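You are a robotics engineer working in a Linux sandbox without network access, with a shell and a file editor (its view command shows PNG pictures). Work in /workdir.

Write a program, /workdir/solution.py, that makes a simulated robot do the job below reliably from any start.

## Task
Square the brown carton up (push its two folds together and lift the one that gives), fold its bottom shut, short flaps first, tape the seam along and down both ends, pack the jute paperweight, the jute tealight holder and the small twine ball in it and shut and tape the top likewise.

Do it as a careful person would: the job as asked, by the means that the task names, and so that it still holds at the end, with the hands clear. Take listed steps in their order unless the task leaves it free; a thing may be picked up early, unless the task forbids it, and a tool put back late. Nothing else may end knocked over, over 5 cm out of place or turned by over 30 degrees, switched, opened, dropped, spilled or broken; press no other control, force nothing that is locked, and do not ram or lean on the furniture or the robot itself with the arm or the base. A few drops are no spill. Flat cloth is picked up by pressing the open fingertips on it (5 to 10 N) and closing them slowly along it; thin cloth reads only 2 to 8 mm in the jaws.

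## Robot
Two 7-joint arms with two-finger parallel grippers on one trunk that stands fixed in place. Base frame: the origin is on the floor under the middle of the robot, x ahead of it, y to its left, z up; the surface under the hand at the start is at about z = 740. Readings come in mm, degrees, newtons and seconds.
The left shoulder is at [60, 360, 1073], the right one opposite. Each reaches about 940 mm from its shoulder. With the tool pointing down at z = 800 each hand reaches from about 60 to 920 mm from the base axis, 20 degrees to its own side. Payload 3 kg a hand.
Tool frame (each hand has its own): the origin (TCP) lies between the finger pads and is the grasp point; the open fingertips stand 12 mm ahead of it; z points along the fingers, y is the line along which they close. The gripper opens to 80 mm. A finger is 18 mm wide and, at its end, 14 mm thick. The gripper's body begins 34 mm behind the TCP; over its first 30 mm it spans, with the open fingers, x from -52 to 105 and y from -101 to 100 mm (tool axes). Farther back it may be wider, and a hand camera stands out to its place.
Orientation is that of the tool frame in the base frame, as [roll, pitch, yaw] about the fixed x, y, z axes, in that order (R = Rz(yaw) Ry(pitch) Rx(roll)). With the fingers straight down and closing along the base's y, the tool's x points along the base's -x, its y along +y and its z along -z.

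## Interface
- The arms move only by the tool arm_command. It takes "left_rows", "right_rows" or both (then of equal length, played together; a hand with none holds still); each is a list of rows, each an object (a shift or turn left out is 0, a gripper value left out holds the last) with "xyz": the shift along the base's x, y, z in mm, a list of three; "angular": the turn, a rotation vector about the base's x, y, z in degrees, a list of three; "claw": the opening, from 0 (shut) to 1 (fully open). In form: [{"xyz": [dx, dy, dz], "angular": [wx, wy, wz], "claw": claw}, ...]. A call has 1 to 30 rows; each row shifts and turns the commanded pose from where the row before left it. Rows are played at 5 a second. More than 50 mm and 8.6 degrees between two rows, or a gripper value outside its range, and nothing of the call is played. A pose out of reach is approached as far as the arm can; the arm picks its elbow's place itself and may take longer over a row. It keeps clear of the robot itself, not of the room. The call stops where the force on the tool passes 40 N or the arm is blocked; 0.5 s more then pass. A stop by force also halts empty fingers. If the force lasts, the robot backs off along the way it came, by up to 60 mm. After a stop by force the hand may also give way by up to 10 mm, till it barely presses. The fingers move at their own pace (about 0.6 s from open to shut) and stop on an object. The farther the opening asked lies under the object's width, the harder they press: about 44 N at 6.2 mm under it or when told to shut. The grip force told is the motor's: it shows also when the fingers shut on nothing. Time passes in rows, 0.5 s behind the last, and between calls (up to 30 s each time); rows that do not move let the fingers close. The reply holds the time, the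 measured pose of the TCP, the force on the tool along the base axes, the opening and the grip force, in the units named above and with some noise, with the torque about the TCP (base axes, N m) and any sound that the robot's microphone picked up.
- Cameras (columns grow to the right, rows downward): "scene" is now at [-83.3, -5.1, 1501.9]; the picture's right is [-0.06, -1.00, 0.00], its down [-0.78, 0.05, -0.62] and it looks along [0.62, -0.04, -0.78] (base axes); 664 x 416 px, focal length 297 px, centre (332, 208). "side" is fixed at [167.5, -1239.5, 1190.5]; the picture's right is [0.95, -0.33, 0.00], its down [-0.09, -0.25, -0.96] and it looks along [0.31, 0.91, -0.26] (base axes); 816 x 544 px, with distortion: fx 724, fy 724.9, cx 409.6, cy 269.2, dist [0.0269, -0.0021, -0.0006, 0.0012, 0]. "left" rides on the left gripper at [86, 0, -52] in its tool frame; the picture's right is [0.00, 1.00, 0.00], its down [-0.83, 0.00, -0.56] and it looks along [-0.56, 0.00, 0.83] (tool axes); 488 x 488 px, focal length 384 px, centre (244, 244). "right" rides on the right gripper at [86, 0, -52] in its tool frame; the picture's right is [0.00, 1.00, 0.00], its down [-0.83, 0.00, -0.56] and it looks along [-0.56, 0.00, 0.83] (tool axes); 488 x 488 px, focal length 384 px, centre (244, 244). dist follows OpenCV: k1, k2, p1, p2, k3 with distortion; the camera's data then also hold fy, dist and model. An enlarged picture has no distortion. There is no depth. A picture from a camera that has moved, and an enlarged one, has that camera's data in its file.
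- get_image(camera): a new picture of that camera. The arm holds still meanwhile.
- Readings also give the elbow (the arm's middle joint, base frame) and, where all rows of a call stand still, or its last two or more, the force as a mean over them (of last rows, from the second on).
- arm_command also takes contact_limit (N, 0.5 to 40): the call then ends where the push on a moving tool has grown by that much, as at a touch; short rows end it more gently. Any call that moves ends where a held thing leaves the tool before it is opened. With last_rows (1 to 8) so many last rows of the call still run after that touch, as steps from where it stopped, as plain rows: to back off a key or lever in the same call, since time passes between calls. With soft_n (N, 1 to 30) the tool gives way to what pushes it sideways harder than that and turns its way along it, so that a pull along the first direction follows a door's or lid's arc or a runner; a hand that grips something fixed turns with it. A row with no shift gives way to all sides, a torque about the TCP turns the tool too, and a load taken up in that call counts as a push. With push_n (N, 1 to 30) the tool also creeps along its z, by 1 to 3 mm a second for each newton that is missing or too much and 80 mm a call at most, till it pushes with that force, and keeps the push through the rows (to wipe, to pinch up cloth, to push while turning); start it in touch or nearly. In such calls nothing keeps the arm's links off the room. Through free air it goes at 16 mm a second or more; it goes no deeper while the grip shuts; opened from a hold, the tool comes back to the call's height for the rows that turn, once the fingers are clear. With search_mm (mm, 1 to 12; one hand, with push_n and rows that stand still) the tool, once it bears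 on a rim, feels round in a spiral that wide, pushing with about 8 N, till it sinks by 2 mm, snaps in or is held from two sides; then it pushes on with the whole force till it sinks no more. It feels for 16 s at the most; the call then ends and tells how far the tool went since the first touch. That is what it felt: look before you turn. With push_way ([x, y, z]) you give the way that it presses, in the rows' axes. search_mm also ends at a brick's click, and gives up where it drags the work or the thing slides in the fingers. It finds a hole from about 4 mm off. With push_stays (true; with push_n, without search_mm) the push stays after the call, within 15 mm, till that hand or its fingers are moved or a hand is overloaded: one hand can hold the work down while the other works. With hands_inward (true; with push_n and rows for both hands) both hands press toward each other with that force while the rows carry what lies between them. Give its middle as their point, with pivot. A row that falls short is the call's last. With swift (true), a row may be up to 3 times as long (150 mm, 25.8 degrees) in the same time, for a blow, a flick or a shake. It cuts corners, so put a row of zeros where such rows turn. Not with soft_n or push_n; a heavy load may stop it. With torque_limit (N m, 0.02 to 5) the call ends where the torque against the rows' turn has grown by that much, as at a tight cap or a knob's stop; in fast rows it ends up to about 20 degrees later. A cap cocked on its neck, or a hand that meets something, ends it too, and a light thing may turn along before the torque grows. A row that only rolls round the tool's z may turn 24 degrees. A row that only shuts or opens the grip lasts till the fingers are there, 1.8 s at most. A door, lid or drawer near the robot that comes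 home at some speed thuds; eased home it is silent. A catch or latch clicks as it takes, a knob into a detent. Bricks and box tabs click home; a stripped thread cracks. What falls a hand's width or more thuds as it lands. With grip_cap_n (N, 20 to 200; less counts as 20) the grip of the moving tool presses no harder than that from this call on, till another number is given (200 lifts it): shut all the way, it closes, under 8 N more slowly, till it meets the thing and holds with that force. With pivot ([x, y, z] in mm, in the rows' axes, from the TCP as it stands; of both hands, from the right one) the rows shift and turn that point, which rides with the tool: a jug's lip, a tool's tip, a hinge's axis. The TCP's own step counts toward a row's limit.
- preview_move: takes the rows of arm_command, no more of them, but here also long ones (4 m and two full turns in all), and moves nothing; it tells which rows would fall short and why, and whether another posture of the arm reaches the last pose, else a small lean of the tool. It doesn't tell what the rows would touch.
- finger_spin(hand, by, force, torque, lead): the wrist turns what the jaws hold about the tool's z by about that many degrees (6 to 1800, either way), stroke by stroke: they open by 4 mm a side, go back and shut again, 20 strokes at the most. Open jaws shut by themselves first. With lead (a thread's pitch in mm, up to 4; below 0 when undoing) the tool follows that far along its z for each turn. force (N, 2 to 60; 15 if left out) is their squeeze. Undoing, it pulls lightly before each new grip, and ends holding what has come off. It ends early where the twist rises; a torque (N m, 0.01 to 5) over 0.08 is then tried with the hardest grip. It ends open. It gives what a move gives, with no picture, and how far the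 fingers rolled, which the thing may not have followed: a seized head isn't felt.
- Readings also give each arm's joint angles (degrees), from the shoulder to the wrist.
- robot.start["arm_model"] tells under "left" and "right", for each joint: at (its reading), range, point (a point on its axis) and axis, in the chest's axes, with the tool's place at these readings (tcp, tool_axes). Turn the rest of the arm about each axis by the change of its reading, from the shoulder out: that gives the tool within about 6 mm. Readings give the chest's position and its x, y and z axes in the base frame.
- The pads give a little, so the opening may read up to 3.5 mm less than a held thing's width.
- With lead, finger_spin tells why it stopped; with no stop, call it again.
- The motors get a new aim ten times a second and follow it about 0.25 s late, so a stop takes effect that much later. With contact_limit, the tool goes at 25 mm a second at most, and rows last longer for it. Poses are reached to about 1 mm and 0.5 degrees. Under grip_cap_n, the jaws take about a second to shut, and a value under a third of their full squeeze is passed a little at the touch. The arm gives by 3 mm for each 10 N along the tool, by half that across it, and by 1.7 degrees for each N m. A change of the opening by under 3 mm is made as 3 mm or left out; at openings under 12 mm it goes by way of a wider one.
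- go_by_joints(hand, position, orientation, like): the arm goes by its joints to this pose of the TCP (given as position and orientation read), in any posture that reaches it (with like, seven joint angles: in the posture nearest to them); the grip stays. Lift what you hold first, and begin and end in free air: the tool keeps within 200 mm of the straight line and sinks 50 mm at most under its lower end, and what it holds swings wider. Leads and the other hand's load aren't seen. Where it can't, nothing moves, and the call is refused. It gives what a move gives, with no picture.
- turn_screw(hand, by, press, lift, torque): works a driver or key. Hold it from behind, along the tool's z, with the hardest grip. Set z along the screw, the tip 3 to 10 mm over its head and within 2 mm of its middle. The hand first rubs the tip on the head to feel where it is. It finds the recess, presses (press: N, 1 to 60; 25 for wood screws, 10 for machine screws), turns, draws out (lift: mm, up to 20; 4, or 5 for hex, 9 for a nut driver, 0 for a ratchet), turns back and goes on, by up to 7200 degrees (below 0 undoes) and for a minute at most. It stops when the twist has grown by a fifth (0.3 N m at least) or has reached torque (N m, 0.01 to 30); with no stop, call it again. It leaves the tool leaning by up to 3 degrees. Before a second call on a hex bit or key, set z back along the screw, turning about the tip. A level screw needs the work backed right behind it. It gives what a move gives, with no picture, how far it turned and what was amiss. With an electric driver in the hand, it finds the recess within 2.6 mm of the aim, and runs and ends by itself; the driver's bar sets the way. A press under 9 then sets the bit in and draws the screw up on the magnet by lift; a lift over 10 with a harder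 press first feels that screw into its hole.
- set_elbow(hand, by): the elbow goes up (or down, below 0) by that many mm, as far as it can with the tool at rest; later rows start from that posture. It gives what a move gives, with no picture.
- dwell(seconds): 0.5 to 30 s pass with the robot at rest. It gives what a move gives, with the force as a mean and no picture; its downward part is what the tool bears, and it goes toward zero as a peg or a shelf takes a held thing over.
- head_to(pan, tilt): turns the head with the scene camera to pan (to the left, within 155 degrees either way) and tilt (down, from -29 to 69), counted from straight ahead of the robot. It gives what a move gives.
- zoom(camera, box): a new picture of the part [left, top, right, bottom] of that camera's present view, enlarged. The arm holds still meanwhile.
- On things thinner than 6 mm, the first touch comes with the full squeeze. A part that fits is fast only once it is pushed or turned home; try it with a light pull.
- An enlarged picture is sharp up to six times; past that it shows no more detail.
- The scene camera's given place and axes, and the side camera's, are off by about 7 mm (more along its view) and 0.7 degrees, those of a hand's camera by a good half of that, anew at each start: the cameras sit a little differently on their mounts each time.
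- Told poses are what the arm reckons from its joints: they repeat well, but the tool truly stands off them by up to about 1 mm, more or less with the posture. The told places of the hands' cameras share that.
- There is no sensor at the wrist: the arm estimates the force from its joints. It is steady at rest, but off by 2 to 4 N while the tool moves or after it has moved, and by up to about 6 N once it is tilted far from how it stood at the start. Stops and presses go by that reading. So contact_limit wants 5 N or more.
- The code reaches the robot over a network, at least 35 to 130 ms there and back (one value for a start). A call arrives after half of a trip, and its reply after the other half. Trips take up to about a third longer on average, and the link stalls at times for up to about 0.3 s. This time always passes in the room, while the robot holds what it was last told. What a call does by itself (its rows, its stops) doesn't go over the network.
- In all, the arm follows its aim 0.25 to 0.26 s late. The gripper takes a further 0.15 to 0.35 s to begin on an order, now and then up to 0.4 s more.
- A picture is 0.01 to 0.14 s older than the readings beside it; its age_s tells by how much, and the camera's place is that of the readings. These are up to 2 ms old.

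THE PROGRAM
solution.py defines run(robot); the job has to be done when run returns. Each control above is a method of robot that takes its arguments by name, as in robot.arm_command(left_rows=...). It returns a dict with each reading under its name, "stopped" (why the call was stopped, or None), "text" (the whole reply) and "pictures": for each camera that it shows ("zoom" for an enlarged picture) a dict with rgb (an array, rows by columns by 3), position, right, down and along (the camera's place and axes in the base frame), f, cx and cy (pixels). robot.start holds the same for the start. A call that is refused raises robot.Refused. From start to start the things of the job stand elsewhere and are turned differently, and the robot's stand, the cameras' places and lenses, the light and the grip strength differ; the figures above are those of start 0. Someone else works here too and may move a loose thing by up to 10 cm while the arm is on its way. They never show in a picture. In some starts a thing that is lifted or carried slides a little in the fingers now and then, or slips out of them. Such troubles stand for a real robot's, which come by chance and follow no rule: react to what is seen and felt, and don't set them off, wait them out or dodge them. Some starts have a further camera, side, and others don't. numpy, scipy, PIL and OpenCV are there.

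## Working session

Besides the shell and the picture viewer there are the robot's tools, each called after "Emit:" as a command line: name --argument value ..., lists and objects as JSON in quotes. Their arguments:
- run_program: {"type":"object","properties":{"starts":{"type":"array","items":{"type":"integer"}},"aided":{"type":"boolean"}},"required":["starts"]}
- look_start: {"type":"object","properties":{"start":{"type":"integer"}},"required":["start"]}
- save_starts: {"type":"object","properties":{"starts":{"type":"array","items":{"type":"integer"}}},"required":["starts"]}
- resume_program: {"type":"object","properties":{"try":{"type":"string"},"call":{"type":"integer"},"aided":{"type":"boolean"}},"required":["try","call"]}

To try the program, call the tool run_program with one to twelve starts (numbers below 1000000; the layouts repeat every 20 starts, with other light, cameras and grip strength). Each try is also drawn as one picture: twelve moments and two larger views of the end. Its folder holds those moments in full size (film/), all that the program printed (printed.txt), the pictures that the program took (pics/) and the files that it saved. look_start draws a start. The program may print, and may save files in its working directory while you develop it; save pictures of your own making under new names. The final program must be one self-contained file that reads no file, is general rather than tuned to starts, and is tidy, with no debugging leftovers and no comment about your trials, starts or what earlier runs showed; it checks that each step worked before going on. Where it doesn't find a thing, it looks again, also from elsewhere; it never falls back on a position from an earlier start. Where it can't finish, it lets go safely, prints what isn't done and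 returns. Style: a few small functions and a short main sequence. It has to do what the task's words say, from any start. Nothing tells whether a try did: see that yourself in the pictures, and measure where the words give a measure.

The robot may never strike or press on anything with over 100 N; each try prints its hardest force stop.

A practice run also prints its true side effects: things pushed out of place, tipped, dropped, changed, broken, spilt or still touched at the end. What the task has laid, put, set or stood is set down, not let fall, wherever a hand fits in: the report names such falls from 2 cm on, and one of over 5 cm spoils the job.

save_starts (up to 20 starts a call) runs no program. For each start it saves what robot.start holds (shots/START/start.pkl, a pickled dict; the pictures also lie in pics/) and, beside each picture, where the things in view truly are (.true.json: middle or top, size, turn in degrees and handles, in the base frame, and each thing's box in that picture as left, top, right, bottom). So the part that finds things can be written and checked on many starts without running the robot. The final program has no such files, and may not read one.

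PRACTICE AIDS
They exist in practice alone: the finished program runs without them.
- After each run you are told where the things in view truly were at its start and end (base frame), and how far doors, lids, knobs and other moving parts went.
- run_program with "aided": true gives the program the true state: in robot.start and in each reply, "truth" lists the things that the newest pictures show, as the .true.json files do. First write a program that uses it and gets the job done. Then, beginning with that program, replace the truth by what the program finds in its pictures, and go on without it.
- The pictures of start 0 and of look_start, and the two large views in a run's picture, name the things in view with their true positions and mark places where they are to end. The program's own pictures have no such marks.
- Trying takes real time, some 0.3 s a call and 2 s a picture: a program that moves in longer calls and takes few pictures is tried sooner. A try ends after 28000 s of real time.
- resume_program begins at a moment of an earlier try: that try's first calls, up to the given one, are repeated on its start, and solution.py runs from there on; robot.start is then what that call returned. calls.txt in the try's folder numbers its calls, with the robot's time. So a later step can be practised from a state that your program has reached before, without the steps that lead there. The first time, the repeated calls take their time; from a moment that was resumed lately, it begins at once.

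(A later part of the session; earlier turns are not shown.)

```bash
cd /workdir && cat final/c_steps.py
```

```text
# ---------------------------------------------------------------- squaring the carton up

def fold_finger(side, u, height, slant, deeper=0):
    """Fingers whose inner sides touch a fold of the flat carton, leaning outwards by `slant`."""
    along, inward = lean(-Z, -side * X, slant), lean(-side * X, Z, slant)
    return tool(vec(u, 0, height) + (deeper - TIP) * along - 9 * inward, along, -X)


def on_folds(flat, angle, tilt, corner, left_slant, right_slant, overlap):
    """Both hands on the folds of a tube opened by `angle`, tilted on its lower right `corner`."""
    left = vec(corner, 0, 3) - LONG * lean(X, Z, -tilt)
    right = vec(corner, 0, 3) + SHORT * lean(X, Z, angle - tilt)
    return {LEFT: flat @ fold_finger(-1, left[0], left[2] + 3, left_slant, 3),
            RIGHT: flat @ fold_finger(1, right[0], right[2] + 1, right_slant, overlap)}


OPENING = [(20, 0, 128, 3, 5, 7), (30, 2, 138, 8, 8, 7), (45, 7, 158, 15, 11, 7), (60, 15, 180, 20, 15, 7),
           (75, 20, 190, 22, 15, 7), (90, 25, 200, 25, 15, 7), (105, 30, 200, 30, 15, 7), (120, 34, 200, 38, 15, 7)]
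EASING = [(112, 26, 200, 35, 13, 14), (105, 20, 200, 32, 10, 18), (98, 14, 200, 30, 6, 20), (91, 8, 200, 27, 3, 20),
          (84, 3, 200, 24, 0, 20), (78, 0, 200, 20, 0, 20), (68, 0, 200, 20, 0, 20)]
STANDING_JOINTS = [40, 10, 40, 124, -80, 75, -60]


def slide_clear(arms, eyes):
    """Slide the flat carton under the fingertips till both its folds can be reached."""
    def pressing(side, height):
        return tool(vec(10 + 100 * side, 0, height + TIP), -Z, side * X)

    for _ in range(4):
        flat, goal = eyes.flat(), eyes.flat_place
        move, turn = step_between(flat @ shift(85), goal @ shift(85))
        if abs(move[0]) < 15 and abs(move[1]) < 12 and abs(turn[2]) < 3:
            return flat
        arms.move(both(flat, pressing, 260), jaws=60)
        arms.move(both(flat, pressing, 60))
        arms.move(both(flat, pressing, 20), contact_limit=12)
        arms.settle()
        for hand in HANDS:
            arms.press(hand, -Z, 3)
        path = [blend(flat, goal, share) @ np.linalg.inv(flat) for share in np.linspace(0, 1, 7)[1:]]
        arms.move(*({hand: moved @ arms.aim[hand] for hand in HANDS} for moved in path), step=8, turn=2)
        arms.rise(60, *HANDS)
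        arms.park(LEFT)
        arms.rise(240, RIGHT)
        eyes.carton = goal
    raise Trouble("the flat carton did not slide clear")


def crack_open(arms, flat):
    """Push the folds of the flat carton together and lift the right one, which gives."""
    def at_folds(height):
        return {LEFT: flat @ fold_finger(-1, -128, height + 1, -5), RIGHT: flat @ fold_finger(1, 297, height + 2, 0)}

    def squeeze(force, lift, rows):
        arms.move({LEFT: arms.aim[LEFT], RIGHT: shift(z=lift) @ arms.aim[RIGHT]},
                  step=lift / rows + 0.001, hands_inward=True, push_n=force)

    arms.move(at_folds(240), jaws=64)
    arms.move(at_folds(70))
    arms.settle()
    require(not arms.move(at_folds(0), contact_limit=10), "something was in the way at the folds")
    for force in (12, 18, 22, 26, 30, 30):
        squeeze(force, 3, 6)
    squeeze(20, 30, 10)


def beside_folds(flat, angle, gap, height):
    hands = on_folds(flat, angle, 0, 120, 0, 0, 7)
    return {hand: rigid(SIDE[hand] * gap * flat[:3, 0] + height * Z) @ hands[hand] for hand in HANDS}


def square_up(arms, eyes):
    """Open the flat carton into a tube and bend its creases past square, so that it stays open."""
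    if eyes.touched:
        eyes.lying()
    if eyes.angle < 12:
        flat = slide_clear(arms, eyes)
        eyes.touched = True
        crack_open(arms, flat)
    elif eyes.angle < 55:
        flat = eyes.carton
        arms.move(beside_folds(flat, eyes.angle, 10, 250), beside_folds(flat, eyes.angle, 10, 2), jaws=64)
    else:
        return
    stages = [stage for stage in OPENING if stage[0] > eyes.angle]
    eyes.carton, eyes.angle = flat @ shift(40), 45
    arms.move(*(on_folds(flat, *stage) for stage in stages), step=4, turn=2)
    arms.wait(10)
    arms.move(*(on_folds(flat, *stage) for stage in EASING), step=8, turn=4)
    arms.go(LEFT, rigid(40 * Z - 30 * flat[:3, 0]) @ arms.aim[LEFT])
    arms.park(LEFT)
    arms.go(RIGHT, on_folds(flat, 84, 0, 120, 0, 0, 24)[RIGHT], step=8)
    arms.go(RIGHT, rigid(40 * Z + 30 * flat[:3, 0]) @ arms.aim[RIGHT])
    arms.park(RIGHT)
    eyes.carton, eyes.angle = flat, 75
    eyes.lying()
    require(eyes.angle > 55, "the carton did not open")


def stand_up(arms, eyes):
    """Take the lying tube by its left bottom flap and tip it on end, at the work place."""
    lying, wall = eyes.lying(), lean(X, Z, eyes.angle)
    pinch = tool(vec(-121.5, -125, 2) + 95 * wall, lean(Y, -wall, 20), wall)
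    clear = lying @ pinch @ shift(z=-50)
    arms.grip(40, LEFT)
    arms.swing(LEFT, shift(z=200) @ clear, STANDING_JOINTS)
    arms.go(LEFT, clear)
    require(not arms.go(LEFT, lying @ pinch, contact_limit=8), "the hand met the carton")
    arms.grip(0, LEFT)
    require(arms.width(LEFT) > 0.5, "the left bottom flap was missed")
    edge = shift(y=136)
    goal = eyes.work @ shift(-85 * wall[0], -85 * wall[2], 0)
    arms.go(LEFT, *(shift(z=18 * share) @ blend(lying @ edge, goal, share) @ spin(X, -90 * share)
                    @ np.linalg.inv(edge) @ pinch for share in np.linspace(0, 1, 19)[1:]), step=25)
    arms.settle(LEFT)
    arms.press(LEFT, -Z, 2, reach=32)
    arms.grip(32, LEFT)
    arms.rise(50, LEFT)
    arms.park(LEFT)
    eyes.carton = shift(z=RIM_BOTTOM - TABLE) @ eyes.work


def flap_pinch(side, angle, height):
    """Fingers from above on a short flap of the standing tube."""
    return tool(vec(121.5 * side, 0, height), -Z, -lean(X, Y, angle))


def set_square(arms, eyes):
    """Take both short flaps and set the standing tube down square at the work place."""
    tube = eyes.open_box(RIGHT, bend=30)
    goal = shift(z=RIM_BOTTOM - TABLE) @ eyes.work
    arms.move(both(tube, flap_pinch, eyes.angle, 160), jaws=40)
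    arms.move(both(tube, flap_pinch, eyes.angle, 62), step=20)
    arms.grip(0, *HANDS)
    require(min(map(arms.width, HANDS)) > 0.5, "a short flap was missed")
    arms.move(both(tube, flap_pinch, eyes.angle, 67), both(goal, flap_pinch, 90, 67),
              both(goal, flap_pinch, 90, 62), step=15, turn=4)
    arms.grip(32, *HANDS)
    arms.move(both(goal, flap_pinch, 90, 160))
    arms.park(RIGHT)
    eyes.carton, eyes.angle = goal, 90


# ---------------------------------------------------------------- folding the flaps

def short_finger(side, u, height):
    """An open hand, straight down, with its inner fingertip `u` from the middle."""
    return tool(vec(side * (u + 47), 22, height + TIP), -Z, -Y)


def long_pinch(side, angle, back=0):
    """The left hand on the near long flap's corner or the right on the far one's, folded by `angle`."""
    flap = lean(Z, -side * Y, angle)
    along = lean(-flap, -side * X, 65)
    return tool(vec(104 * side, 87 * side, 0) + 66 * flap - back * along, along, side * flap - X)


def fingertips(point, along, camera):
    """A leaning hand whose lowest fingertip edge is at `point`."""
    return tool(point + 9 * np.hypot(*along[:2]) * Z - TIP * along, along, camera)


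def fold_short_flaps(arms, box):
    """Bend both short flaps well past flat at once, so that they stay nearly shut."""
    def fingers(*path):
        return (both(box, short_finger, u, height) for u, height in path)

    arms.move(*fingers((150, 146)), jaws=80)
    arms.move(*fingers((145, 58)))
    arms.move(*fingers((128, 58), (110, 56), (90, 50), (76, 40), (68, 21), (66, -4), (68, -19), (74, -33)), step=8)
    arms.wait(10)
    arms.move(*fingers((66, -4), (66, 41)), step=15)
    arms.move(*fingers((120, 166)))


def fold_long_flaps(arms, box):
    """Fold the long flaps in over the short ones, then press them shut to set their creases."""
    def holding(height, v=-26):
        return box @ fingertips(vec(0, v, height), lean(-Z, -Y, 30), -Y)

    def straddling(height):
        return box @ fingertips(vec(-35, 0, height), lean(-Z, X, 20), -X)

    def fold_half(hand):
        arms.go(hand, box @ long_pinch(SIDE[hand], 0), step=20)
        arms.grip(0, hand)
        require(arms.width(hand) > 0.5, "a long flap was missed")
        arms.go(hand, *(box @ long_pinch(SIDE[hand], angle) for angle in range(5, 36, 5)))

    arms.go(LEFT, box @ long_pinch(-1, 0, 70), jaws=32)
    arms.go(RIGHT, holding(130))
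    arms.go(RIGHT, holding(30), holding(-6), step=20)
    fold_half(LEFT)
    arms.go(RIGHT, holding(30, -12), holding(140, 0), box @ short_finger(1, 150, 190))
    arms.go(RIGHT, box @ long_pinch(1, 0, 70), jaws=32)
    fold_half(RIGHT)
    arms.move(*(both(box, long_pinch, angle) for angle in range(40, 76, 5)))
    arms.wait(6)
    arms.move(*(both(box, long_pinch, angle) for angle in range(70, 44, -5)))
    arms.grip(16, *HANDS)
    arms.move(both(box, long_pinch, 45, 50), both(shift(z=80) @ box, long_pinch, 45, 130))
    arms.park(RIGHT)
    arms.go(LEFT, straddling(150), straddling(70), jaws=76)
    arms.go(LEFT, straddling(-3), step=8)
    arms.wait(10)
    arms.go(LEFT, straddling(130), step=20)


def shut(arms, eyes):
    box = eyes.open_box()
    fold_short_flaps(arms, box)
    fold_long_flaps(arms, box)


# ---------------------------------------------------------------- taping

GUN_GRIP = tool(vec(-182, 33, 2.5), lean(-Z, X, 19.5), -X)
CROSSWISE_JOINTS, ASKEW_JOINTS = [55, 5, 10, 130, -95, 35, -145], [30, 20, 10, 115, 90, 28, -20]
TURNING_JOINTS = {LEFT: [40, 5, 15, 115, -5, 55, 25], RIGHT: [10, 8, -3, 105, 7, 74, -140]}


def roller(u, height, slope, v=0):
    """The hand that has the gun's roller at (u, v, height), its handle `slope` over the seam."""
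    x, y = lean(-X, -Z, slope), lean(-X, Z, 90 - slope)
    return rigid((u, v, height), np.column_stack([x, y, Y])) @ GUN_GRIP


def near_flap_finger(angle, gap):
    """The open left hand astride the near crease, its upper pad on the flap, which is folded by `angle`."""
    pad = vec(-30, -86, gap + 1.5) + 38 * lean(Z, Y, angle)
    return tool(pad, lean(-Z, lean(Y, X, 18), 48), lean(X, -Y, 18)) @ shift(0, 40, -TIP)


def take_gun(arms, eyes):
    grip = eyes.gun() @ GUN_GRIP
    arms.go(RIGHT, shift(z=150) @ grip, jaws=44)
    arms.go(RIGHT, shift(z=80) @ grip)
    require(not arms.go(RIGHT, shift(z=4) @ grip, contact_limit=10), "the hand met the gun")
    arms.go(RIGHT, grip)
    arms.grip(0, RIGHT)
    arms.wait()
    require(abs(arms.width(RIGHT) - 22) < 2, "the gun's handle was missed")
    return grip


def hold_shut(arms, box):
    """Shut the near long flap with the left hand and bear on it, so that the carton stays put."""
    arms.grip(80, LEFT)
    arms.swing(LEFT, box @ near_flap_finger(48, 170), ASKEW_JOINTS if box[0, 0] < -0.4 else CROSSWISE_JOINTS)
    arms.go(LEFT, box @ near_flap_finger(48, 40))
    arms.settle(LEFT)
    arms.go(LEFT, *(box @ near_flap_finger(angle, 0) for angle in range(50, 91, 10)), step=10)
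    arms.press(LEFT, -Z, 4.5)


def lay_tape(arms, box):
    """Roll up the left end, along the seam and down the right end, and cut the tape there."""
    def roll(*path, **options):
        arms.go(RIGHT, *(box @ roller(*stage) for stage in path), **options)

    def press(way, give):
        arms.settle(RIGHT)
        start = (np.linalg.inv(box) @ arms.aim[RIGHT] @ np.linalg.inv(GUN_GRIP))[:3, 3]
        depth = arms.press(RIGHT, box[:3, :3] @ way, give, np.linalg.inv(GUN_GRIP)[:3, 3])
        return start + depth * way

    arms.rise(150, RIGHT)
    roll((230, 120, 60), (60, 85, 80, 10), (-160, 80, 84, 10), (-165, 20, 84), (-150, -46, 84))
    arms.settle(RIGHT)
    roll((-143, -46, 84))
    u = press(X, 7.5)[0]
    roll((u, -4, 84), step=6)
    roll((-143, 10, 84), (-143, 75, 84, 10), (-110, 75, 84, 12), step=20)
    arms.settle(RIGHT)
    roll((-110, 45, 84, 6), (-110, 19, 84), step=8)
    height = 14 + 5 - arms.press(RIGHT, -Z, 3)
    roll((-90, height, 80), (118, height, 80), step=8)
    roll((124, 20, 80), (144, 20, 14), (144, -5, 14), step=10)
    u = press(-X, 2.5)[0]
    roll((u, -46, 14), step=6)
    arms.heard = ""
    for slope in (45, 52, 58, 64):
        blade = max(ROLLER, 26.2 * np.sin(np.radians(slope)) - 11.2 * np.cos(np.radians(slope)))
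        roll((u + blade - ROLLER, -46, slope), turn=4)
        if "snap" in arms.heard:
            break
    roll((190, -46, slope), step=10)
    require("snap" in arms.heard, "the tape was not cut")


def put_gun_back(arms, box, grip):
    if arms.width(RIGHT) > 15:
        arms.settle(RIGHT)
        arms.rise(max(0, box[2, 3] + 280 - arms.aim[RIGHT][2, 3]), RIGHT, exact=False)
        arms.go(RIGHT, box @ roller(260, 110, 64), exact=False)
    arms.put_back(RIGHT, grip)


def flank_finger(side, reach):
    """Open fingers along a long wall: the left hand's on the near one, the right's on the far one."""
    return fingertips(vec(0, side * (reach + 9), -35), lean(-Z, -side * Y, 10), side * Y)


def turn_to(arms, eyes, yaw):
    """Turn the carton on the table between both hands, unless it already points that way."""
    box = eyes.shut_box()
    goal = shift(25 * (yaw < -90)) @ place(*eyes.work[:2, 3], box[2, 3], yaw)
    if abs(yaw_of(np.linalg.inv(goal) @ box)) < 20:
        return box
    arms.park(LEFT)
    for hand in HANDS:
        arms.swing(hand, shift(z=1080 - box[2, 3]) @ box @ flank_finger(SIDE[hand], 130), TURNING_JOINTS[hand])
    arms.move(both(shift(z=70) @ box, flank_finger, 120), both(box, flank_finger, 110), jaws=80)
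    arms.settle()
    arms.move(*(both(blend(box, goal, share), flank_finger, FLANK - 1.5) for share in np.linspace(0, 1, 13)),
              step=10, turn=4)
    arms.move(both(goal, flank_finger, 120), both(shift(z=70) @ goal, flank_finger, 130))
    arms.park(LEFT)
    arms.park(RIGHT)
    eyes.carton = goal
    return eyes.shut_box()


def tape(arms, eyes):
    """Tape the seam; a carton too far off for the gun to cross it is turned askew meanwhile."""
    box = turn_to(arms, eyes, np.interp(eyes.work[0, 3], [500, 505, 545, 585], [-90, -130, -147, -157]))
    hold_shut(arms, box)
    grip = take_gun(arms, eyes)
    try:
        lay_tape(arms, box)
    finally:
        put_gun_back(arms, box, grip)
    arms.go(LEFT, box @ near_flap_finger(90, 20), box @ shift(-20, -40) @ near_flap_finger(90, 170))
    arms.park(LEFT)
    eyes.check_tape(turn_to(arms, eyes, -90))
    arms.park(RIGHT)


# ---------------------------------------------------------------- turning the carton over

def end_finger(side, reach, height, roll):
    """Fingertips on an end wall; the camera is down at a roll of 180 and up at 0."""
    slant = 13 * np.cos(np.radians(roll))
    along, camera = lean(-side * X, -Z, slant), lean(Z, -side * X, slant)
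    tips = tool(9 * abs(along[2]) * side * X - TIP * along, along, camera)
    return shift(side * reach, 0, height) @ spin(X, roll) @ tips


def turn_over(arms, eyes):
    """Take the carton between the fingertips of both hands and roll it upright."""
    start, goal = shift(z=TABLE - RIM_BOTTOM) @ eyes.shut_box(), eyes.work

    def carrying(share):
        height = np.interp(share, [0, 0.15, 0.75, 1], [105, 185, 185, 94])
        return both(blend(start, goal, min(1, 2 * share)), end_finger, 119, height, 180 * (1 - share))

    arms.move(both(start, short_finger, 210, 320), jaws=40)
    arms.move(both(start, end_finger, 175, 200, 180), both(start, end_finger, 135, 130, 180),
              both(start, end_finger, 135, 105, 180))
    arms.settle()
    arms.move(carrying(0), step=4)
    arms.move(*map(carrying, np.linspace(0, 1, 21)[1:]), step=20)
    arms.move(both(goal, end_finger, 119, 86, 0), both(goal, end_finger, 135, 86, 0), step=4)
    arms.move(both(goal, end_finger, 175, 220, 0), both(goal, short_finger, 210, 320))
    arms.park(*HANDS)
    eyes.carton, eyes.angle = shift(z=RIM_TOP - TABLE) @ goal, 90


# ---------------------------------------------------------------- packing

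FLOOR = 748.0 - RIM_TOP
THINGS = {PAPERWEIGHT: (32, -1), HOLDER: (40, 1), BALL: (42, 0)}
GRIP_HEIGHT = 28


def inside(u, height, roll=0):
    """The left hand in the open carton, `height` over its floor; the lean keeps the wrist off the flaps."""
    return shift(u, 21, FLOOR + height) @ spin(Y, -roll) @ tool(vec(0, 0, 0), lean(-Z, -Y, 5), -Y)


def pack(arms, eyes, thing):
    """Set a thing down in the carton, as near its end of it as the hand fits."""
    end = THINGS[thing][1]
    box = eyes.open_box()
    grip = eyes.thing(thing) @ tool(GRIP_HEIGHT * Z, lean(-Z, -X, 5), -X)
    arms.go(LEFT, shift(z=130) @ grip, jaws=80)
    require(not arms.go(LEFT, grip, contact_limit=10), f"the hand met something beside the {thing.name}")
    arms.grip(0, LEFT, force=25)
    require(abs(arms.width(LEFT) - 50) < 10, f"the {thing.name} was missed")
    arms.go(LEFT, shift(z=240) @ grip, box @ inside(0, 260))
    require(arms.width(LEFT) > 40, f"the {thing.name} slipped out")
    arms.settle(LEFT)
    arms.go(LEFT, box @ inside(0, 60), box @ inside(20 * end, GRIP_HEIGHT + 8), step=20)
    arms.press(LEFT, -Z, 2.5)
    arms.grip(62, LEFT)
    arms.go(LEFT, box @ inside(18 * end, 62), box @ inside(0, 70), box @ inside(0, 260))


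def push_aside(arms, eyes, thing):
    """Push a packed thing on to its end of the carton with the back of a finger."""
    box, end = eyes.carton, THINGS[thing][1]
    entry, roll = (-30, -13) if end > 0 else (26, 7)
    arms.go(LEFT, box @ inside(0, 260), box @ inside(0, 70), jaws=0)
    arms.go(LEFT, box @ inside(entry, 60, roll), box @ inside(entry, 42, roll),
            box @ inside(-19 * end, 28), box @ inside(2 * end, 28, min(0, 10 * end)), step=6, turn=3)
    arms.grip(80, LEFT)
    arms.grip(60, LEFT)
    arms.go(LEFT, box @ inside(0, 70), box @ inside(0, 260))
```

```bash
cd /workdir && cat final/d_job.py final/z_main.py final/shim.py final/z_aided.py final/b.sh final/mk.sh; cat tools/sum.sh tools/res.sh tools/ed.py tools/lg.sh tools/last.sh
```

```text
# ---------------------------------------------------------------- the job

STEPS = [("find the things", lambda arms, eyes: eyes.survey()),
         ("square the carton up", square_up), ("stand it on end", stand_up), ("set it square", set_square),
         ("fold its bottom shut", shut), ("tape its bottom", tape), ("turn it over", turn_over),
         ("pack the paperweight", partial(pack, thing=PAPERWEIGHT)),
         ("push it aside", partial(push_aside, thing=PAPERWEIGHT)),
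         ("pack the tealight holder", partial(pack, thing=HOLDER)),
         ("push it aside", partial(push_aside, thing=HOLDER)),
         ("pack the twine ball", partial(pack, thing=BALL)),
         ("fold its top shut", shut), ("tape its top", tape)]


def let_go(arms):
    """Open the hands, draw them back and park them."""
    for hand in (RIGHT, LEFT):
        with suppress(Trouble):
            arms.settle(hand)
            arms.grip(min(80, arms.width(hand) + 16), hand)
            arms.go(hand, arms.aim[hand] @ shift(z=-30))
        with suppress(Trouble):
            arms.park(hand)


def attempt(arms, eyes, step):
    for _ in range(3):
        try:
            step(arms, eyes)
            return True
        except Trouble as trouble:
            print(f"Trouble: {trouble}.")
            let_go(arms)
    return False


def run(robot):
    arms = Arms(robot)
    eyes = Eyes(arms)
    for number, (_, step) in enumerate(STEPS):
        if not attempt(arms, eyes, step):
            print("Not done:", ", ".join(name for name, _ in STEPS[number:]))
            return
    print("The carton is packed, shut and taped.")


# ---------------------------------------------------------------- practice only
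import sys as _sys
np.set_printoptions(precision=1, suppress=True, linewidth=200)
def log(*a):
    with open('log.txt','a') as f: print(*a,file=f)
TRUTH={}; NEW={}; COUNT=[0]
def angles():
    o=' '.join(''.join(w[0] for w in n.split()[2:]).replace('f','F',1 if n.split()[2]=='front' else 0)+f'={t["now"]:.0f}' for n,t in sorted(NEW.items()) if 'now' in t and n.startswith('brown') and abs(t['now'])>=3 and abs(t['now']-90)>1.5 and 'back wall' not in n and 'left wall' not in n)
    c=NEW.get('brown carton')
    o+=''.join(' %s%s'%(n.split()[1][:3],np.array(NEW[n]['centre']).astype(int)) for n in (t.name for t in THINGS) if n in NEW and NEW[n]['centre'][1]<-40 and NEW[n]['centre'][2]<800)
    return o+(' C%s y%.0f t%.0f'%(np.array(c['centre']).astype(int),c['yaw'],c['tilt']) if c else '')
_call=Arms.call
def call(self,control,**k):
    COUNT[0]+=1; r=_call(self,control,**k)
    if r.get('truth'):
        NEW.clear(); NEW.update({t['name']:t for t in r['truth']}); TRUTH.update(NEW)
    f=_sys._getframe(1); st=[]
    while f and f.f_code.co_name!='run':
        if not f.f_code.co_name.startswith('<') and not isinstance(f.f_locals.get('self'),Arms): st.append(f'{f.f_code.co_name}:{f.f_lineno}')
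        f=f.f_back
    hs=[h for h in HANDS if h+'_rows' in k or k.get('hand')==h] if control!='dwell' else HANDS
    o=' '.join(f'{h[0].upper()}{self.pose(h)[:3,3].round().astype(int)} F{self.force(h).round().astype(int)} w{self.width(h):.1f}' for h in hs)
    t=r.get('text',''); ex=(' HEARD '+t.split('heard:')[1].split('\n')[0][:30] if 'heard:' in t else '')+(' STOP '+r['stopped'][:90] if r.get('stopped') else '')
    log(' '.join(f'{COUNT[0]} {st[0] if st else ""} {control[:3]} {o} | {angles()}{ex}'.split()).replace('[ ','['))
    with open('joints.txt','a') as f: print(COUNT[0],self.readings['left_joint angles'],self.readings['right_joint angles'],file=f)
    return r
Arms.call=call
_press=Arms.press
def press(self,*a,**k):
    d=_press(self,*a,**k); log('   pressed %.1f'%d,'g',self.readings[a[0]+'_gripper_force'],'T',(vec(*self.readings[a[0]+'_wrist_torque'])*100).astype(int)); return d
Arms.press=press


def true_state(shape,state):
    n=shape.name; c=NEW.get('brown carton'); rw=NEW.get('brown carton right wall') or NEW.get('brown carton left wall')
    if n=='flat carton' and 'brown carton back wall' in NEW:
        t=NEW['brown carton back wall']; V=-unit(vec(*t['axis'][:2],0)); return state_of(place(*t['centre'][:2],TABLE,np.degrees(np.arctan2(-V[0],V[1])))@shift(-170),2)
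    if n=='opened carton' and c and rw: return vec(*c['centre'][:2],TABLE,c['yaw'],rw['now'])
    if n in('open carton','folded carton') and c and rw:
        return state_of(place(*c['centre'][:2],state[2],c['yaw'])@rigid(lean(X,Y,rw['now'])*(87 if state[2]>900 else -87)),rw['now'] if n[0]=='o' else state[4])
    if n=='tape gun' and 'red tape gun' in NEW:
        g=NEW['red tape gun']; return state_of(place(*g['centre'][:2],GUN_HEIGHT,g['yaw'])@shift(140.5,-50))
    t=NEW.get({'board':'project board'}.get(n,n))
    if t: return vec(*t['centre'][:2],state[2],t['yaw'] if n in('board','jute paperweight') else state[3],0)
_fit=View.fit
def fit(self,shape,guess,spread):
    st,sc=_fit(self,shape,guess,spread); t=true_state(shape,vec(*guess)); e=''
    if t is not None:
        e=st-t; e[3]=(e[3]+90)%180-90
    log('   fit',shape.name,'%.2f'%sc,st.round(),'err',e)
    with open('fits.txt','a') as f: print(COUNT[0],repr(shape.name),list(map(float,guess)),list(map(float,spread)),st.tolist(),None if t is None else t.tolist(),self.eye.tolist(),int(self.rgb.sum(dtype=float)),sep='|',file=f)
    return st,sc
View.fit=fit
def keep(eyes):
    import pickle; pickle.dump({k:(v if k!='things' else {s.name:p for s,p in v.items()}) for k,v in vars(eyes).items() if k!='arms'},open('eyes_%d.pkl'%COUNT[0],'wb'))
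def resumed(robot,path):
    import pickle; arms=Arms(robot); eyes=Eyes(arms); d=pickle.loads(path); vars(eyes).update(d); eyes.things={s:d['things'][s.name] for s in THINGS}
    return arms,eyes
def rest(arms,eyes,begin=0,end=99):
    for i,(name,st) in list(enumerate(STEPS))[begin:end]:
        log('== step',i,'at call',COUNT[0]); keep(eyes)
        if not attempt(arms,eyes,st): log('GAVE UP',i); print('GAVE UP',i); return
        if i==0: log('   offsets',eyes.offsets[LEFT],eyes.offsets[RIGHT],'work',eyes.work[:2,3],'flat',(eyes.flat_place@shift(85))[:2,3])
    log('== end at call',COUNT[0]); keep(eyes)
_let_go=let_go
def let_go(arms):
    log('TROUBLE',_sys.exc_info()[1]); _let_go(arms)


def run(robot):
    arms = Arms(robot); eyes = Eyes(arms)
    rest(arms, eyes)
#!/bin/bash
# practice build: b.sh [main file]
cd /workdir/final; ./mk.sh a_core.py b_fit.py b_eyes.py c_steps.py d_job.py shim.py ${1:-z_aided.py}
#!/bin/bash
cd /workdir/final; cat "$@" > ../solution.py; python3 -m py_compile ../solution.py
#!/bin/bash
# summary of runs: sum.sh 056
for d in $(ls -d /workdir/runs/$1* | sort -V); do echo "-- $(basename $d): $(grep -c '== step' $d/log.txt) steps, $(grep -c '== end' $d/log.txt) end; $(grep offsets $d/log.txt | sed 's/.*work/work/')"; 
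awk '/^== step/{s=$3} $1+0>0{c=$1} /TROUBLE|GAVE/{print "   s" s " c" c " " substr($0,1,110)} /thud/{print "   s" s " " substr($0,1,60) " thud"} /HEARD/&&(s==5||s==13){x=substr($0,index($0,"HEARD")+6); gsub(/rip/,"r",x); gsub(/snap/,"S",x); gsub(/[, ]/,"",x); p=p" "substr(x,1,6)} /pressed/&&(s==5||s==13){p=p" <"$2">"; g=$4} /   tape/{sub(/ *tape (left|right) */,""); t=t $0} END{print "   g" g p; if (t) print "   " t}' $d/log.txt; done
#!/bin/bash
# res.sh RUN CALL [body file]: builds a main that resumes with eyes_CALL.pkl; body defaults to rest(arms,eyes,$STEP,$END)
cd /workdir; python3 - "$@" <<'P'
import sys,os
run,call,body=sys.argv[1:4]
b=open(f'runs/{run}/eyes_{call}.pkl','rb').read()
body=open(body).read() if os.path.exists(body) else '    '+body+'\n'
open('final/z_res.py','w').write(f'\n\ndef run(robot):\n    arms,eyes=resumed(robot,{b!r})\n'+body)
P
final/b.sh z_res.py
def sub(f,a,b,n=1):
    f='/workdir/final/'+f; s=open(f).read(); assert s.count(a)>=1,(f,a); open(f,'w').write(s.replace(a,b) if n==0 else s.replace(a,b,n))
def between(f,a,b,new):
    f='/workdir/final/'+f; s=open(f).read(); i=s.index(a); j=s.index(b,i) if b else len(s); open(f,'w').write(s[:i]+new+s[j:])
#!/bin/bash
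# compact log of the newest run: lg.sh [from] [to] [dir]
d=${3:-$(/workdir/tools/last.sh)}
awk -v a=${1:-0} -v b=${2:-9999} '{ if ($1+0>0) n=$1+0; if (n>=a && n<=b) print }' $d/log.txt | grep -v "^[0-9]* [a-z_:0-9]* \(dwe\|get\|go_\)\|^[0-9]* look" | sed -e 's/ arm / /' -e 's/ rw=\(89\|90\|91\)//' -e 's/ t90//' | awk -F'|' '{ if (NF>1 && $2==p) print $1; else print; if (NF>1) p=$2 }' | cut -c1-190
#!/bin/bash
ls -d /workdir/runs/* | tail -${1:-1} | head -1
```

```bash
cd /workdir; ls runs | tail -20; tools/sum.sh 061
```

```text
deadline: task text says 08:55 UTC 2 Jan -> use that
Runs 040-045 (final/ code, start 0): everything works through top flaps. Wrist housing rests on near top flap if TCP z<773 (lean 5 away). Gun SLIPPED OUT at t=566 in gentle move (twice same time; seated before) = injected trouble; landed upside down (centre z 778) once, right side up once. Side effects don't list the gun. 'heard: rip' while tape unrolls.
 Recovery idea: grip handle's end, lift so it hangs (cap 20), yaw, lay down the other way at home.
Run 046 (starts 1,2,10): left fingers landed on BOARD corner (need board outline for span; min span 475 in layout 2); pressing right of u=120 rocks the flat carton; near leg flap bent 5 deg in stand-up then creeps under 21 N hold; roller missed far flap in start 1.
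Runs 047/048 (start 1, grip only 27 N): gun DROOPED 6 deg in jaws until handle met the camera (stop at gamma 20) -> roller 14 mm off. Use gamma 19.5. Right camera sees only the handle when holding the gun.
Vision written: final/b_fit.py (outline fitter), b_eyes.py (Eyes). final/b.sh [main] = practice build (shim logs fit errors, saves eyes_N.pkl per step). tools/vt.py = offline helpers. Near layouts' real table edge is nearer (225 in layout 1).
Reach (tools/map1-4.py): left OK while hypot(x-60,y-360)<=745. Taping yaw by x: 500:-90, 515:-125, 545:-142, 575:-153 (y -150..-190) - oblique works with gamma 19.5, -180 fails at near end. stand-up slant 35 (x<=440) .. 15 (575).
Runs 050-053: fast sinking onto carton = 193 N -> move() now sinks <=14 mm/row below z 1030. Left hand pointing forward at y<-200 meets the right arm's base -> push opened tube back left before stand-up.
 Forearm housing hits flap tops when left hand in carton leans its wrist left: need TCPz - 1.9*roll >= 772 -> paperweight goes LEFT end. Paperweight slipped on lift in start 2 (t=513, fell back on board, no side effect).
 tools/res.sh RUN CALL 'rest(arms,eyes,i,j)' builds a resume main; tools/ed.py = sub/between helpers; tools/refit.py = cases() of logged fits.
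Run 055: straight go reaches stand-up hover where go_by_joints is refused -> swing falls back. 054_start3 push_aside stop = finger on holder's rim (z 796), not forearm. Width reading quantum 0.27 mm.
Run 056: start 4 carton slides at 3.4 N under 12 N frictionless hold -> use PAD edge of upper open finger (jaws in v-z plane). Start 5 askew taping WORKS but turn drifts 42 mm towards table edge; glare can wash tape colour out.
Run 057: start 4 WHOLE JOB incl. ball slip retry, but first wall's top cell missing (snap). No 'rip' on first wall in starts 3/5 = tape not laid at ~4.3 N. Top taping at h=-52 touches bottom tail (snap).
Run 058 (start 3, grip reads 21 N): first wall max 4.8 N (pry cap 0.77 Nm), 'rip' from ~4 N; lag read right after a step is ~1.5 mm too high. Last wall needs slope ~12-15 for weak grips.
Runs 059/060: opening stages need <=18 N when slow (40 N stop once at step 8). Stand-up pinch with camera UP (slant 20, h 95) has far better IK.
051_start5
052_start3
052_start4
052_start5
052_start6
053_start3
054_start3
054_start5
055_start5
056_start4
056_start5
057_start4
057_start5
058_start3
059_start5
060_start5
061_start3
061_start5
061_start6
061_start7
-- 061_start3: 3 steps, 0 end; work [ 385. -170.] flat [ 415.  -321.6]
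   s1 c79 TROUBLE the arm was stopped (stopped in row 20 (right hand): the force on the tool passed its limit at 40 N (t
   s2 c151 TROUBLE the left hand fell short
   s2 c167 TROUBLE the left hand fell short
   s2 c183 TROUBLE the left hand fell short
   s2 c193 GAVE UP 2
   g
-- 061_start5: 6 steps, 0 end; work [ 583.  -163.3] flat [ 566.  -291.6]
   s5 c245 TROUBLE the right hand met nothing to press on
   s5 c296 TROUBLE the right hand met nothing to press on
   s5 c346 TROUBLE the right hand met nothing to press on
   s5 c356 GAVE UP 5
   g1.0 <4.8> <4.7> <4.6>
-- 061_start6: 3 steps, 0 end; work [ 385.  -270.7] flat [ 375.  -283.2]
   s1 c126 TROUBLE the arm was stopped (stopped in row 24 (left hand): the force on the tool passed its limit at 40 N (th
   s2 c148 TROUBLE the left hand fell short
   s2 c164 TROUBLE the left hand fell short
   s2 c180 TROUBLE the left hand fell short
   s2 c190 GAVE UP 2
   g
-- 061_start7: 6 steps, 0 end; work [ 385. -170.] flat [ 465.  -215.2]
   s5 c177 TROUBLE the right hand met nothing to press on
   s5 c227 TROUBLE the right hand met nothing to press on
   s5 c278 TROUBLE the right hand met nothing to press on
   s5 c288 GAVE UP 5
   g0.3 <5.8> <5.7> <5.1>
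```

```bash
cd /workdir && d=$(ls -d runs/061_start3); ls $d; tools/lg.sh 25 110 $d | cut -c1-170
```

```text
calls.txt
eyes_1.pkl
eyes_145.pkl
eyes_44.pkl
film
film.png
fits.txt
joints.txt
log.txt
pics
printed.txt
solution.py
   fit board 0.85 [505.  97. 740.  27.   0.] err [ 0.4  2.4 -0.1 -0.2  0. ]
26 survey:425 L[481 99 1080] F[-1 0 0] w80.1 | C[470 -240 742] y-90 t0
   fit flat carton 0.56 [ 471. -236.  741.  -90.    2.] err [ 0.8  3.9  0.5 -0.4  0. ]
   fit flat carton 0.60 [ 471. -238.  739.  -91.    2.] err [ 0.8  2.5 -1.1 -0.5  0. ]
   fit flat carton 0.55 [ 471. -239.  739.  -91.    2.] err [ 0.8  1.3 -1.1 -0.6  0. ]
37 calibrate:414 R[466 -316 1080] F[-2 1 1] w80.1 
   fit tape gun 0.79 [ 641. -680.  766.   -0.    0.] err [ 0.4 -1.2 -5.  -0.3  0. ]
   offsets [-1.3  4.9  0.5] [ 0.  -1.5 -0.9] work [ 385. -170.] flat [ 415.  -321.6]
== step 1 at call 44
   fit flat carton 0.59 [ 469. -238.  739.  -91.    2.] err [-1.3  1.9 -0.7 -0.6  0. ]
48 slide_clear:532 L[471 -147 1012] F[-1 -2 0] w59.9 R[468 -348 1012] F[1 -1 -1] w59.9 
49 slide_clear:533 L[470 -148 812] F[1 -1 2] w59.9 R[468 -348 812] F[0 0 -1] w59.9 
50 slide_clear:534 L[470 -148 773] F[2 0 3] w59.9 R[468 -348 773] F[0 -3 -1] w59.9 
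52 slide_clear:537 L[470 -148 770] F[0 -1 2] w59.9 
53 slide_clear:537 L[470 -148 766] F[-1 -1 2] w59.9 
54 slide_clear:537 L[470 -148 763] F[1 -1 2] w59.9 
55 slide_clear:537 L[470 -148 760] F[1 0 3] w59.9 
56 slide_clear:537 L[470 -148 760] F[-1 2 8] w59.9 
   pressed 16.2 g 0.1 T [  4 -11   5]
57 slide_clear:537 R[467 -348 769] F[-2 0 0] w59.9 
58 slide_clear:537 R[468 -348 766] F[1 -1 2] w59.9 
59 slide_clear:537 R[468 -348 766] F[-1 -2 9] w60.2 
   pressed 9.8 g 0.5 T [ 2 15  9]
60 slide_clear:539 L[417 -147 760] F[4 -1 8] w59.4 R[416 -348 766] F[0 -1 7] w59.4 | C[428 -239 742] y-88 t0
61 slide_clear:540 L[415 -146 816] F[1 0 0] w59.9 R[415 -348 822] F[-2 -1 0] w59.9 | C[427 -238 742] y-88 t0
62 slide_clear:541 L[414 -146 1080] F[0 -1 0] w59.9 
64 slide_clear:542 R[415 -348 1062] F[0 1 -1] w59.9 
   fit flat carton 0.62 [ 426. -236.  739.  -88.    2.] err [-1.3  1.7 -0.7 -0.6  0. ]
68 crack_open:556 L[422 -100 994] F[-1 0 0] w64.1 R[435 -542 993] F[-2 0 2] w64.1 
69 crack_open:557 L[422 -100 823] F[0 -2 1] w64.1 R[436 -542 823] F[-2 0 0] w64.1 
71 crack_open:559 L[421 -101 754] F[0 0 2] w64.1 R[435 -542 754] F[-2 -1 0] w64.1 
72 squeeze:553 L[423 -108 754] F[-1 11 5] w64.1 R[434 -535 757] F[-2 -12 -1] w64.1 | C[428 -236 742] y-88 t0
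73 squeeze:553 L[423 -108 754] F[-2 18 7] w64.1 R[435 -534 760] F[0 -17 -1] w64.4 | rw=4 C[428 -236 742] y-88 t0
74 squeeze:553 L[423 -108 754] F[-2 22 8] w64.1 R[434 -534 765] F[-1 -23 -1] w64.4 | rw=5 C[428 -236 742] y-88 t0
75 squeeze:553 L[424 -108 754] F[-3 26 10] w64.1 R[435 -534 767] F[-1 -26 -1] w64.4 | rw=6 C[429 -236 742] y-88 t0
76 squeeze:553 L[424 -108 754] F[-2 31 11] w64.1 R[434 -533 771] F[-1 -28 0] w64.4 | rw=7 C[429 -236 742] y-88 t0
77 squeeze:553 L[424 -108 754] F[-3 32 11] w64.1 R[434 -533 774] F[0 -28 0] w64.4 | rw=8 C[429 -236 742] y-88 t0
78 squeeze:553 L[424 -111 754] F[1 21 7] w64.1 R[435 -530 804] F[-1 -16 2] w63.8 | rw=19 C[429 -239 742] y-88 t0
79 square_up:585 L[422 -145 778] F[0 0 -2] w64.1 R[434 -538 850] F[-2 -4 -1] w64.1 | rw=43 C[428 -277 761] y-88 t4 STOP stopped in row 20 (right hand): the force on the t
TROUBLE the was stopped (stopped in row 20 (right hand): the force on the tool passed its limit at 40 N (the readings are from after the stop); the commanded pose is now 
81 let_go:927 R[435 -538 851] F[-2 -4 -1] w80.1 | rw=43 C[429 -277 761] y-87 t4
82 let_go:928 R[436 -543 880] F[-2 -3 -2] w80.1 | rw=32 C[429 -278 779] y-87 t5
83 let_go:930 R[435 -544 1080] F[-1 0 -2] w80.1 | rw=3 C[427 -281 742] y-88 t0
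86 let_go:927 L[422 -146 779] F[1 -1 0] w80.1 
87 let_go:928 L[421 -138 807] F[-1 -1 0] w80.1 
88 let_go:930 L[422 -138 1080] F[0 -2 0] w80.1 
   fit opened carton 0.53 [ 427. -278.  745.  -89.    3.] err [ 0.1  2.5  5.  -0.6 -0.5]
   fit flat carton 0.56 [ 427. -280.  742.  -89.    2.] err [-0.7  0.8  2.1 -0.9  0. ]
98 slide_clear:532 L[426 -191 1012] F[-1 0 0] w59.9 R[431 -392 1012] F[-1 1 0] w59.9 
99 slide_clear:533 L[426 -190 812] F[0 0 1] w59.9 R[430 -392 814] F[-1 0 -1] w59.9 
100 slide_clear:534 L[426 -190 773] F[-1 -2 1] w59.9 R[431 -391 774] F[-3 1 0] w59.9 
102 slide_clear:537 L[426 -190 770] F[-1 -1 2] w59.9 
103 slide_clear:537 L[426 -190 767] F[0 0 1] w59.9 
104 slide_clear:537 L[426 -190 764] F[0 -1 2] w59.9 
105 slide_clear:537 L[426 -190 761] F[0 -2 3] w59.9 | C[427 -281 742] y-88 t0
106 slide_clear:537 L[426 -190 760] F[-1 1 7] w59.9 | C[428 -281 742] y-88 t0
107 slide_clear:537 L[426 -190 760] F[-2 1 9] w59.9 
   pressed 15.9 g 0.0 T [ 31 -21 -15]
108 slide_clear:537 R[430 -391 770] F[-2 0 1] w59.9 | C[428 -282 742] y-88 t0
109 slide_clear:537 R[430 -391 768] F[-2 0 -1] w59.9 
110 slide_clear:537 R[431 -391 766] F[-2 0 2] w59.9 
```

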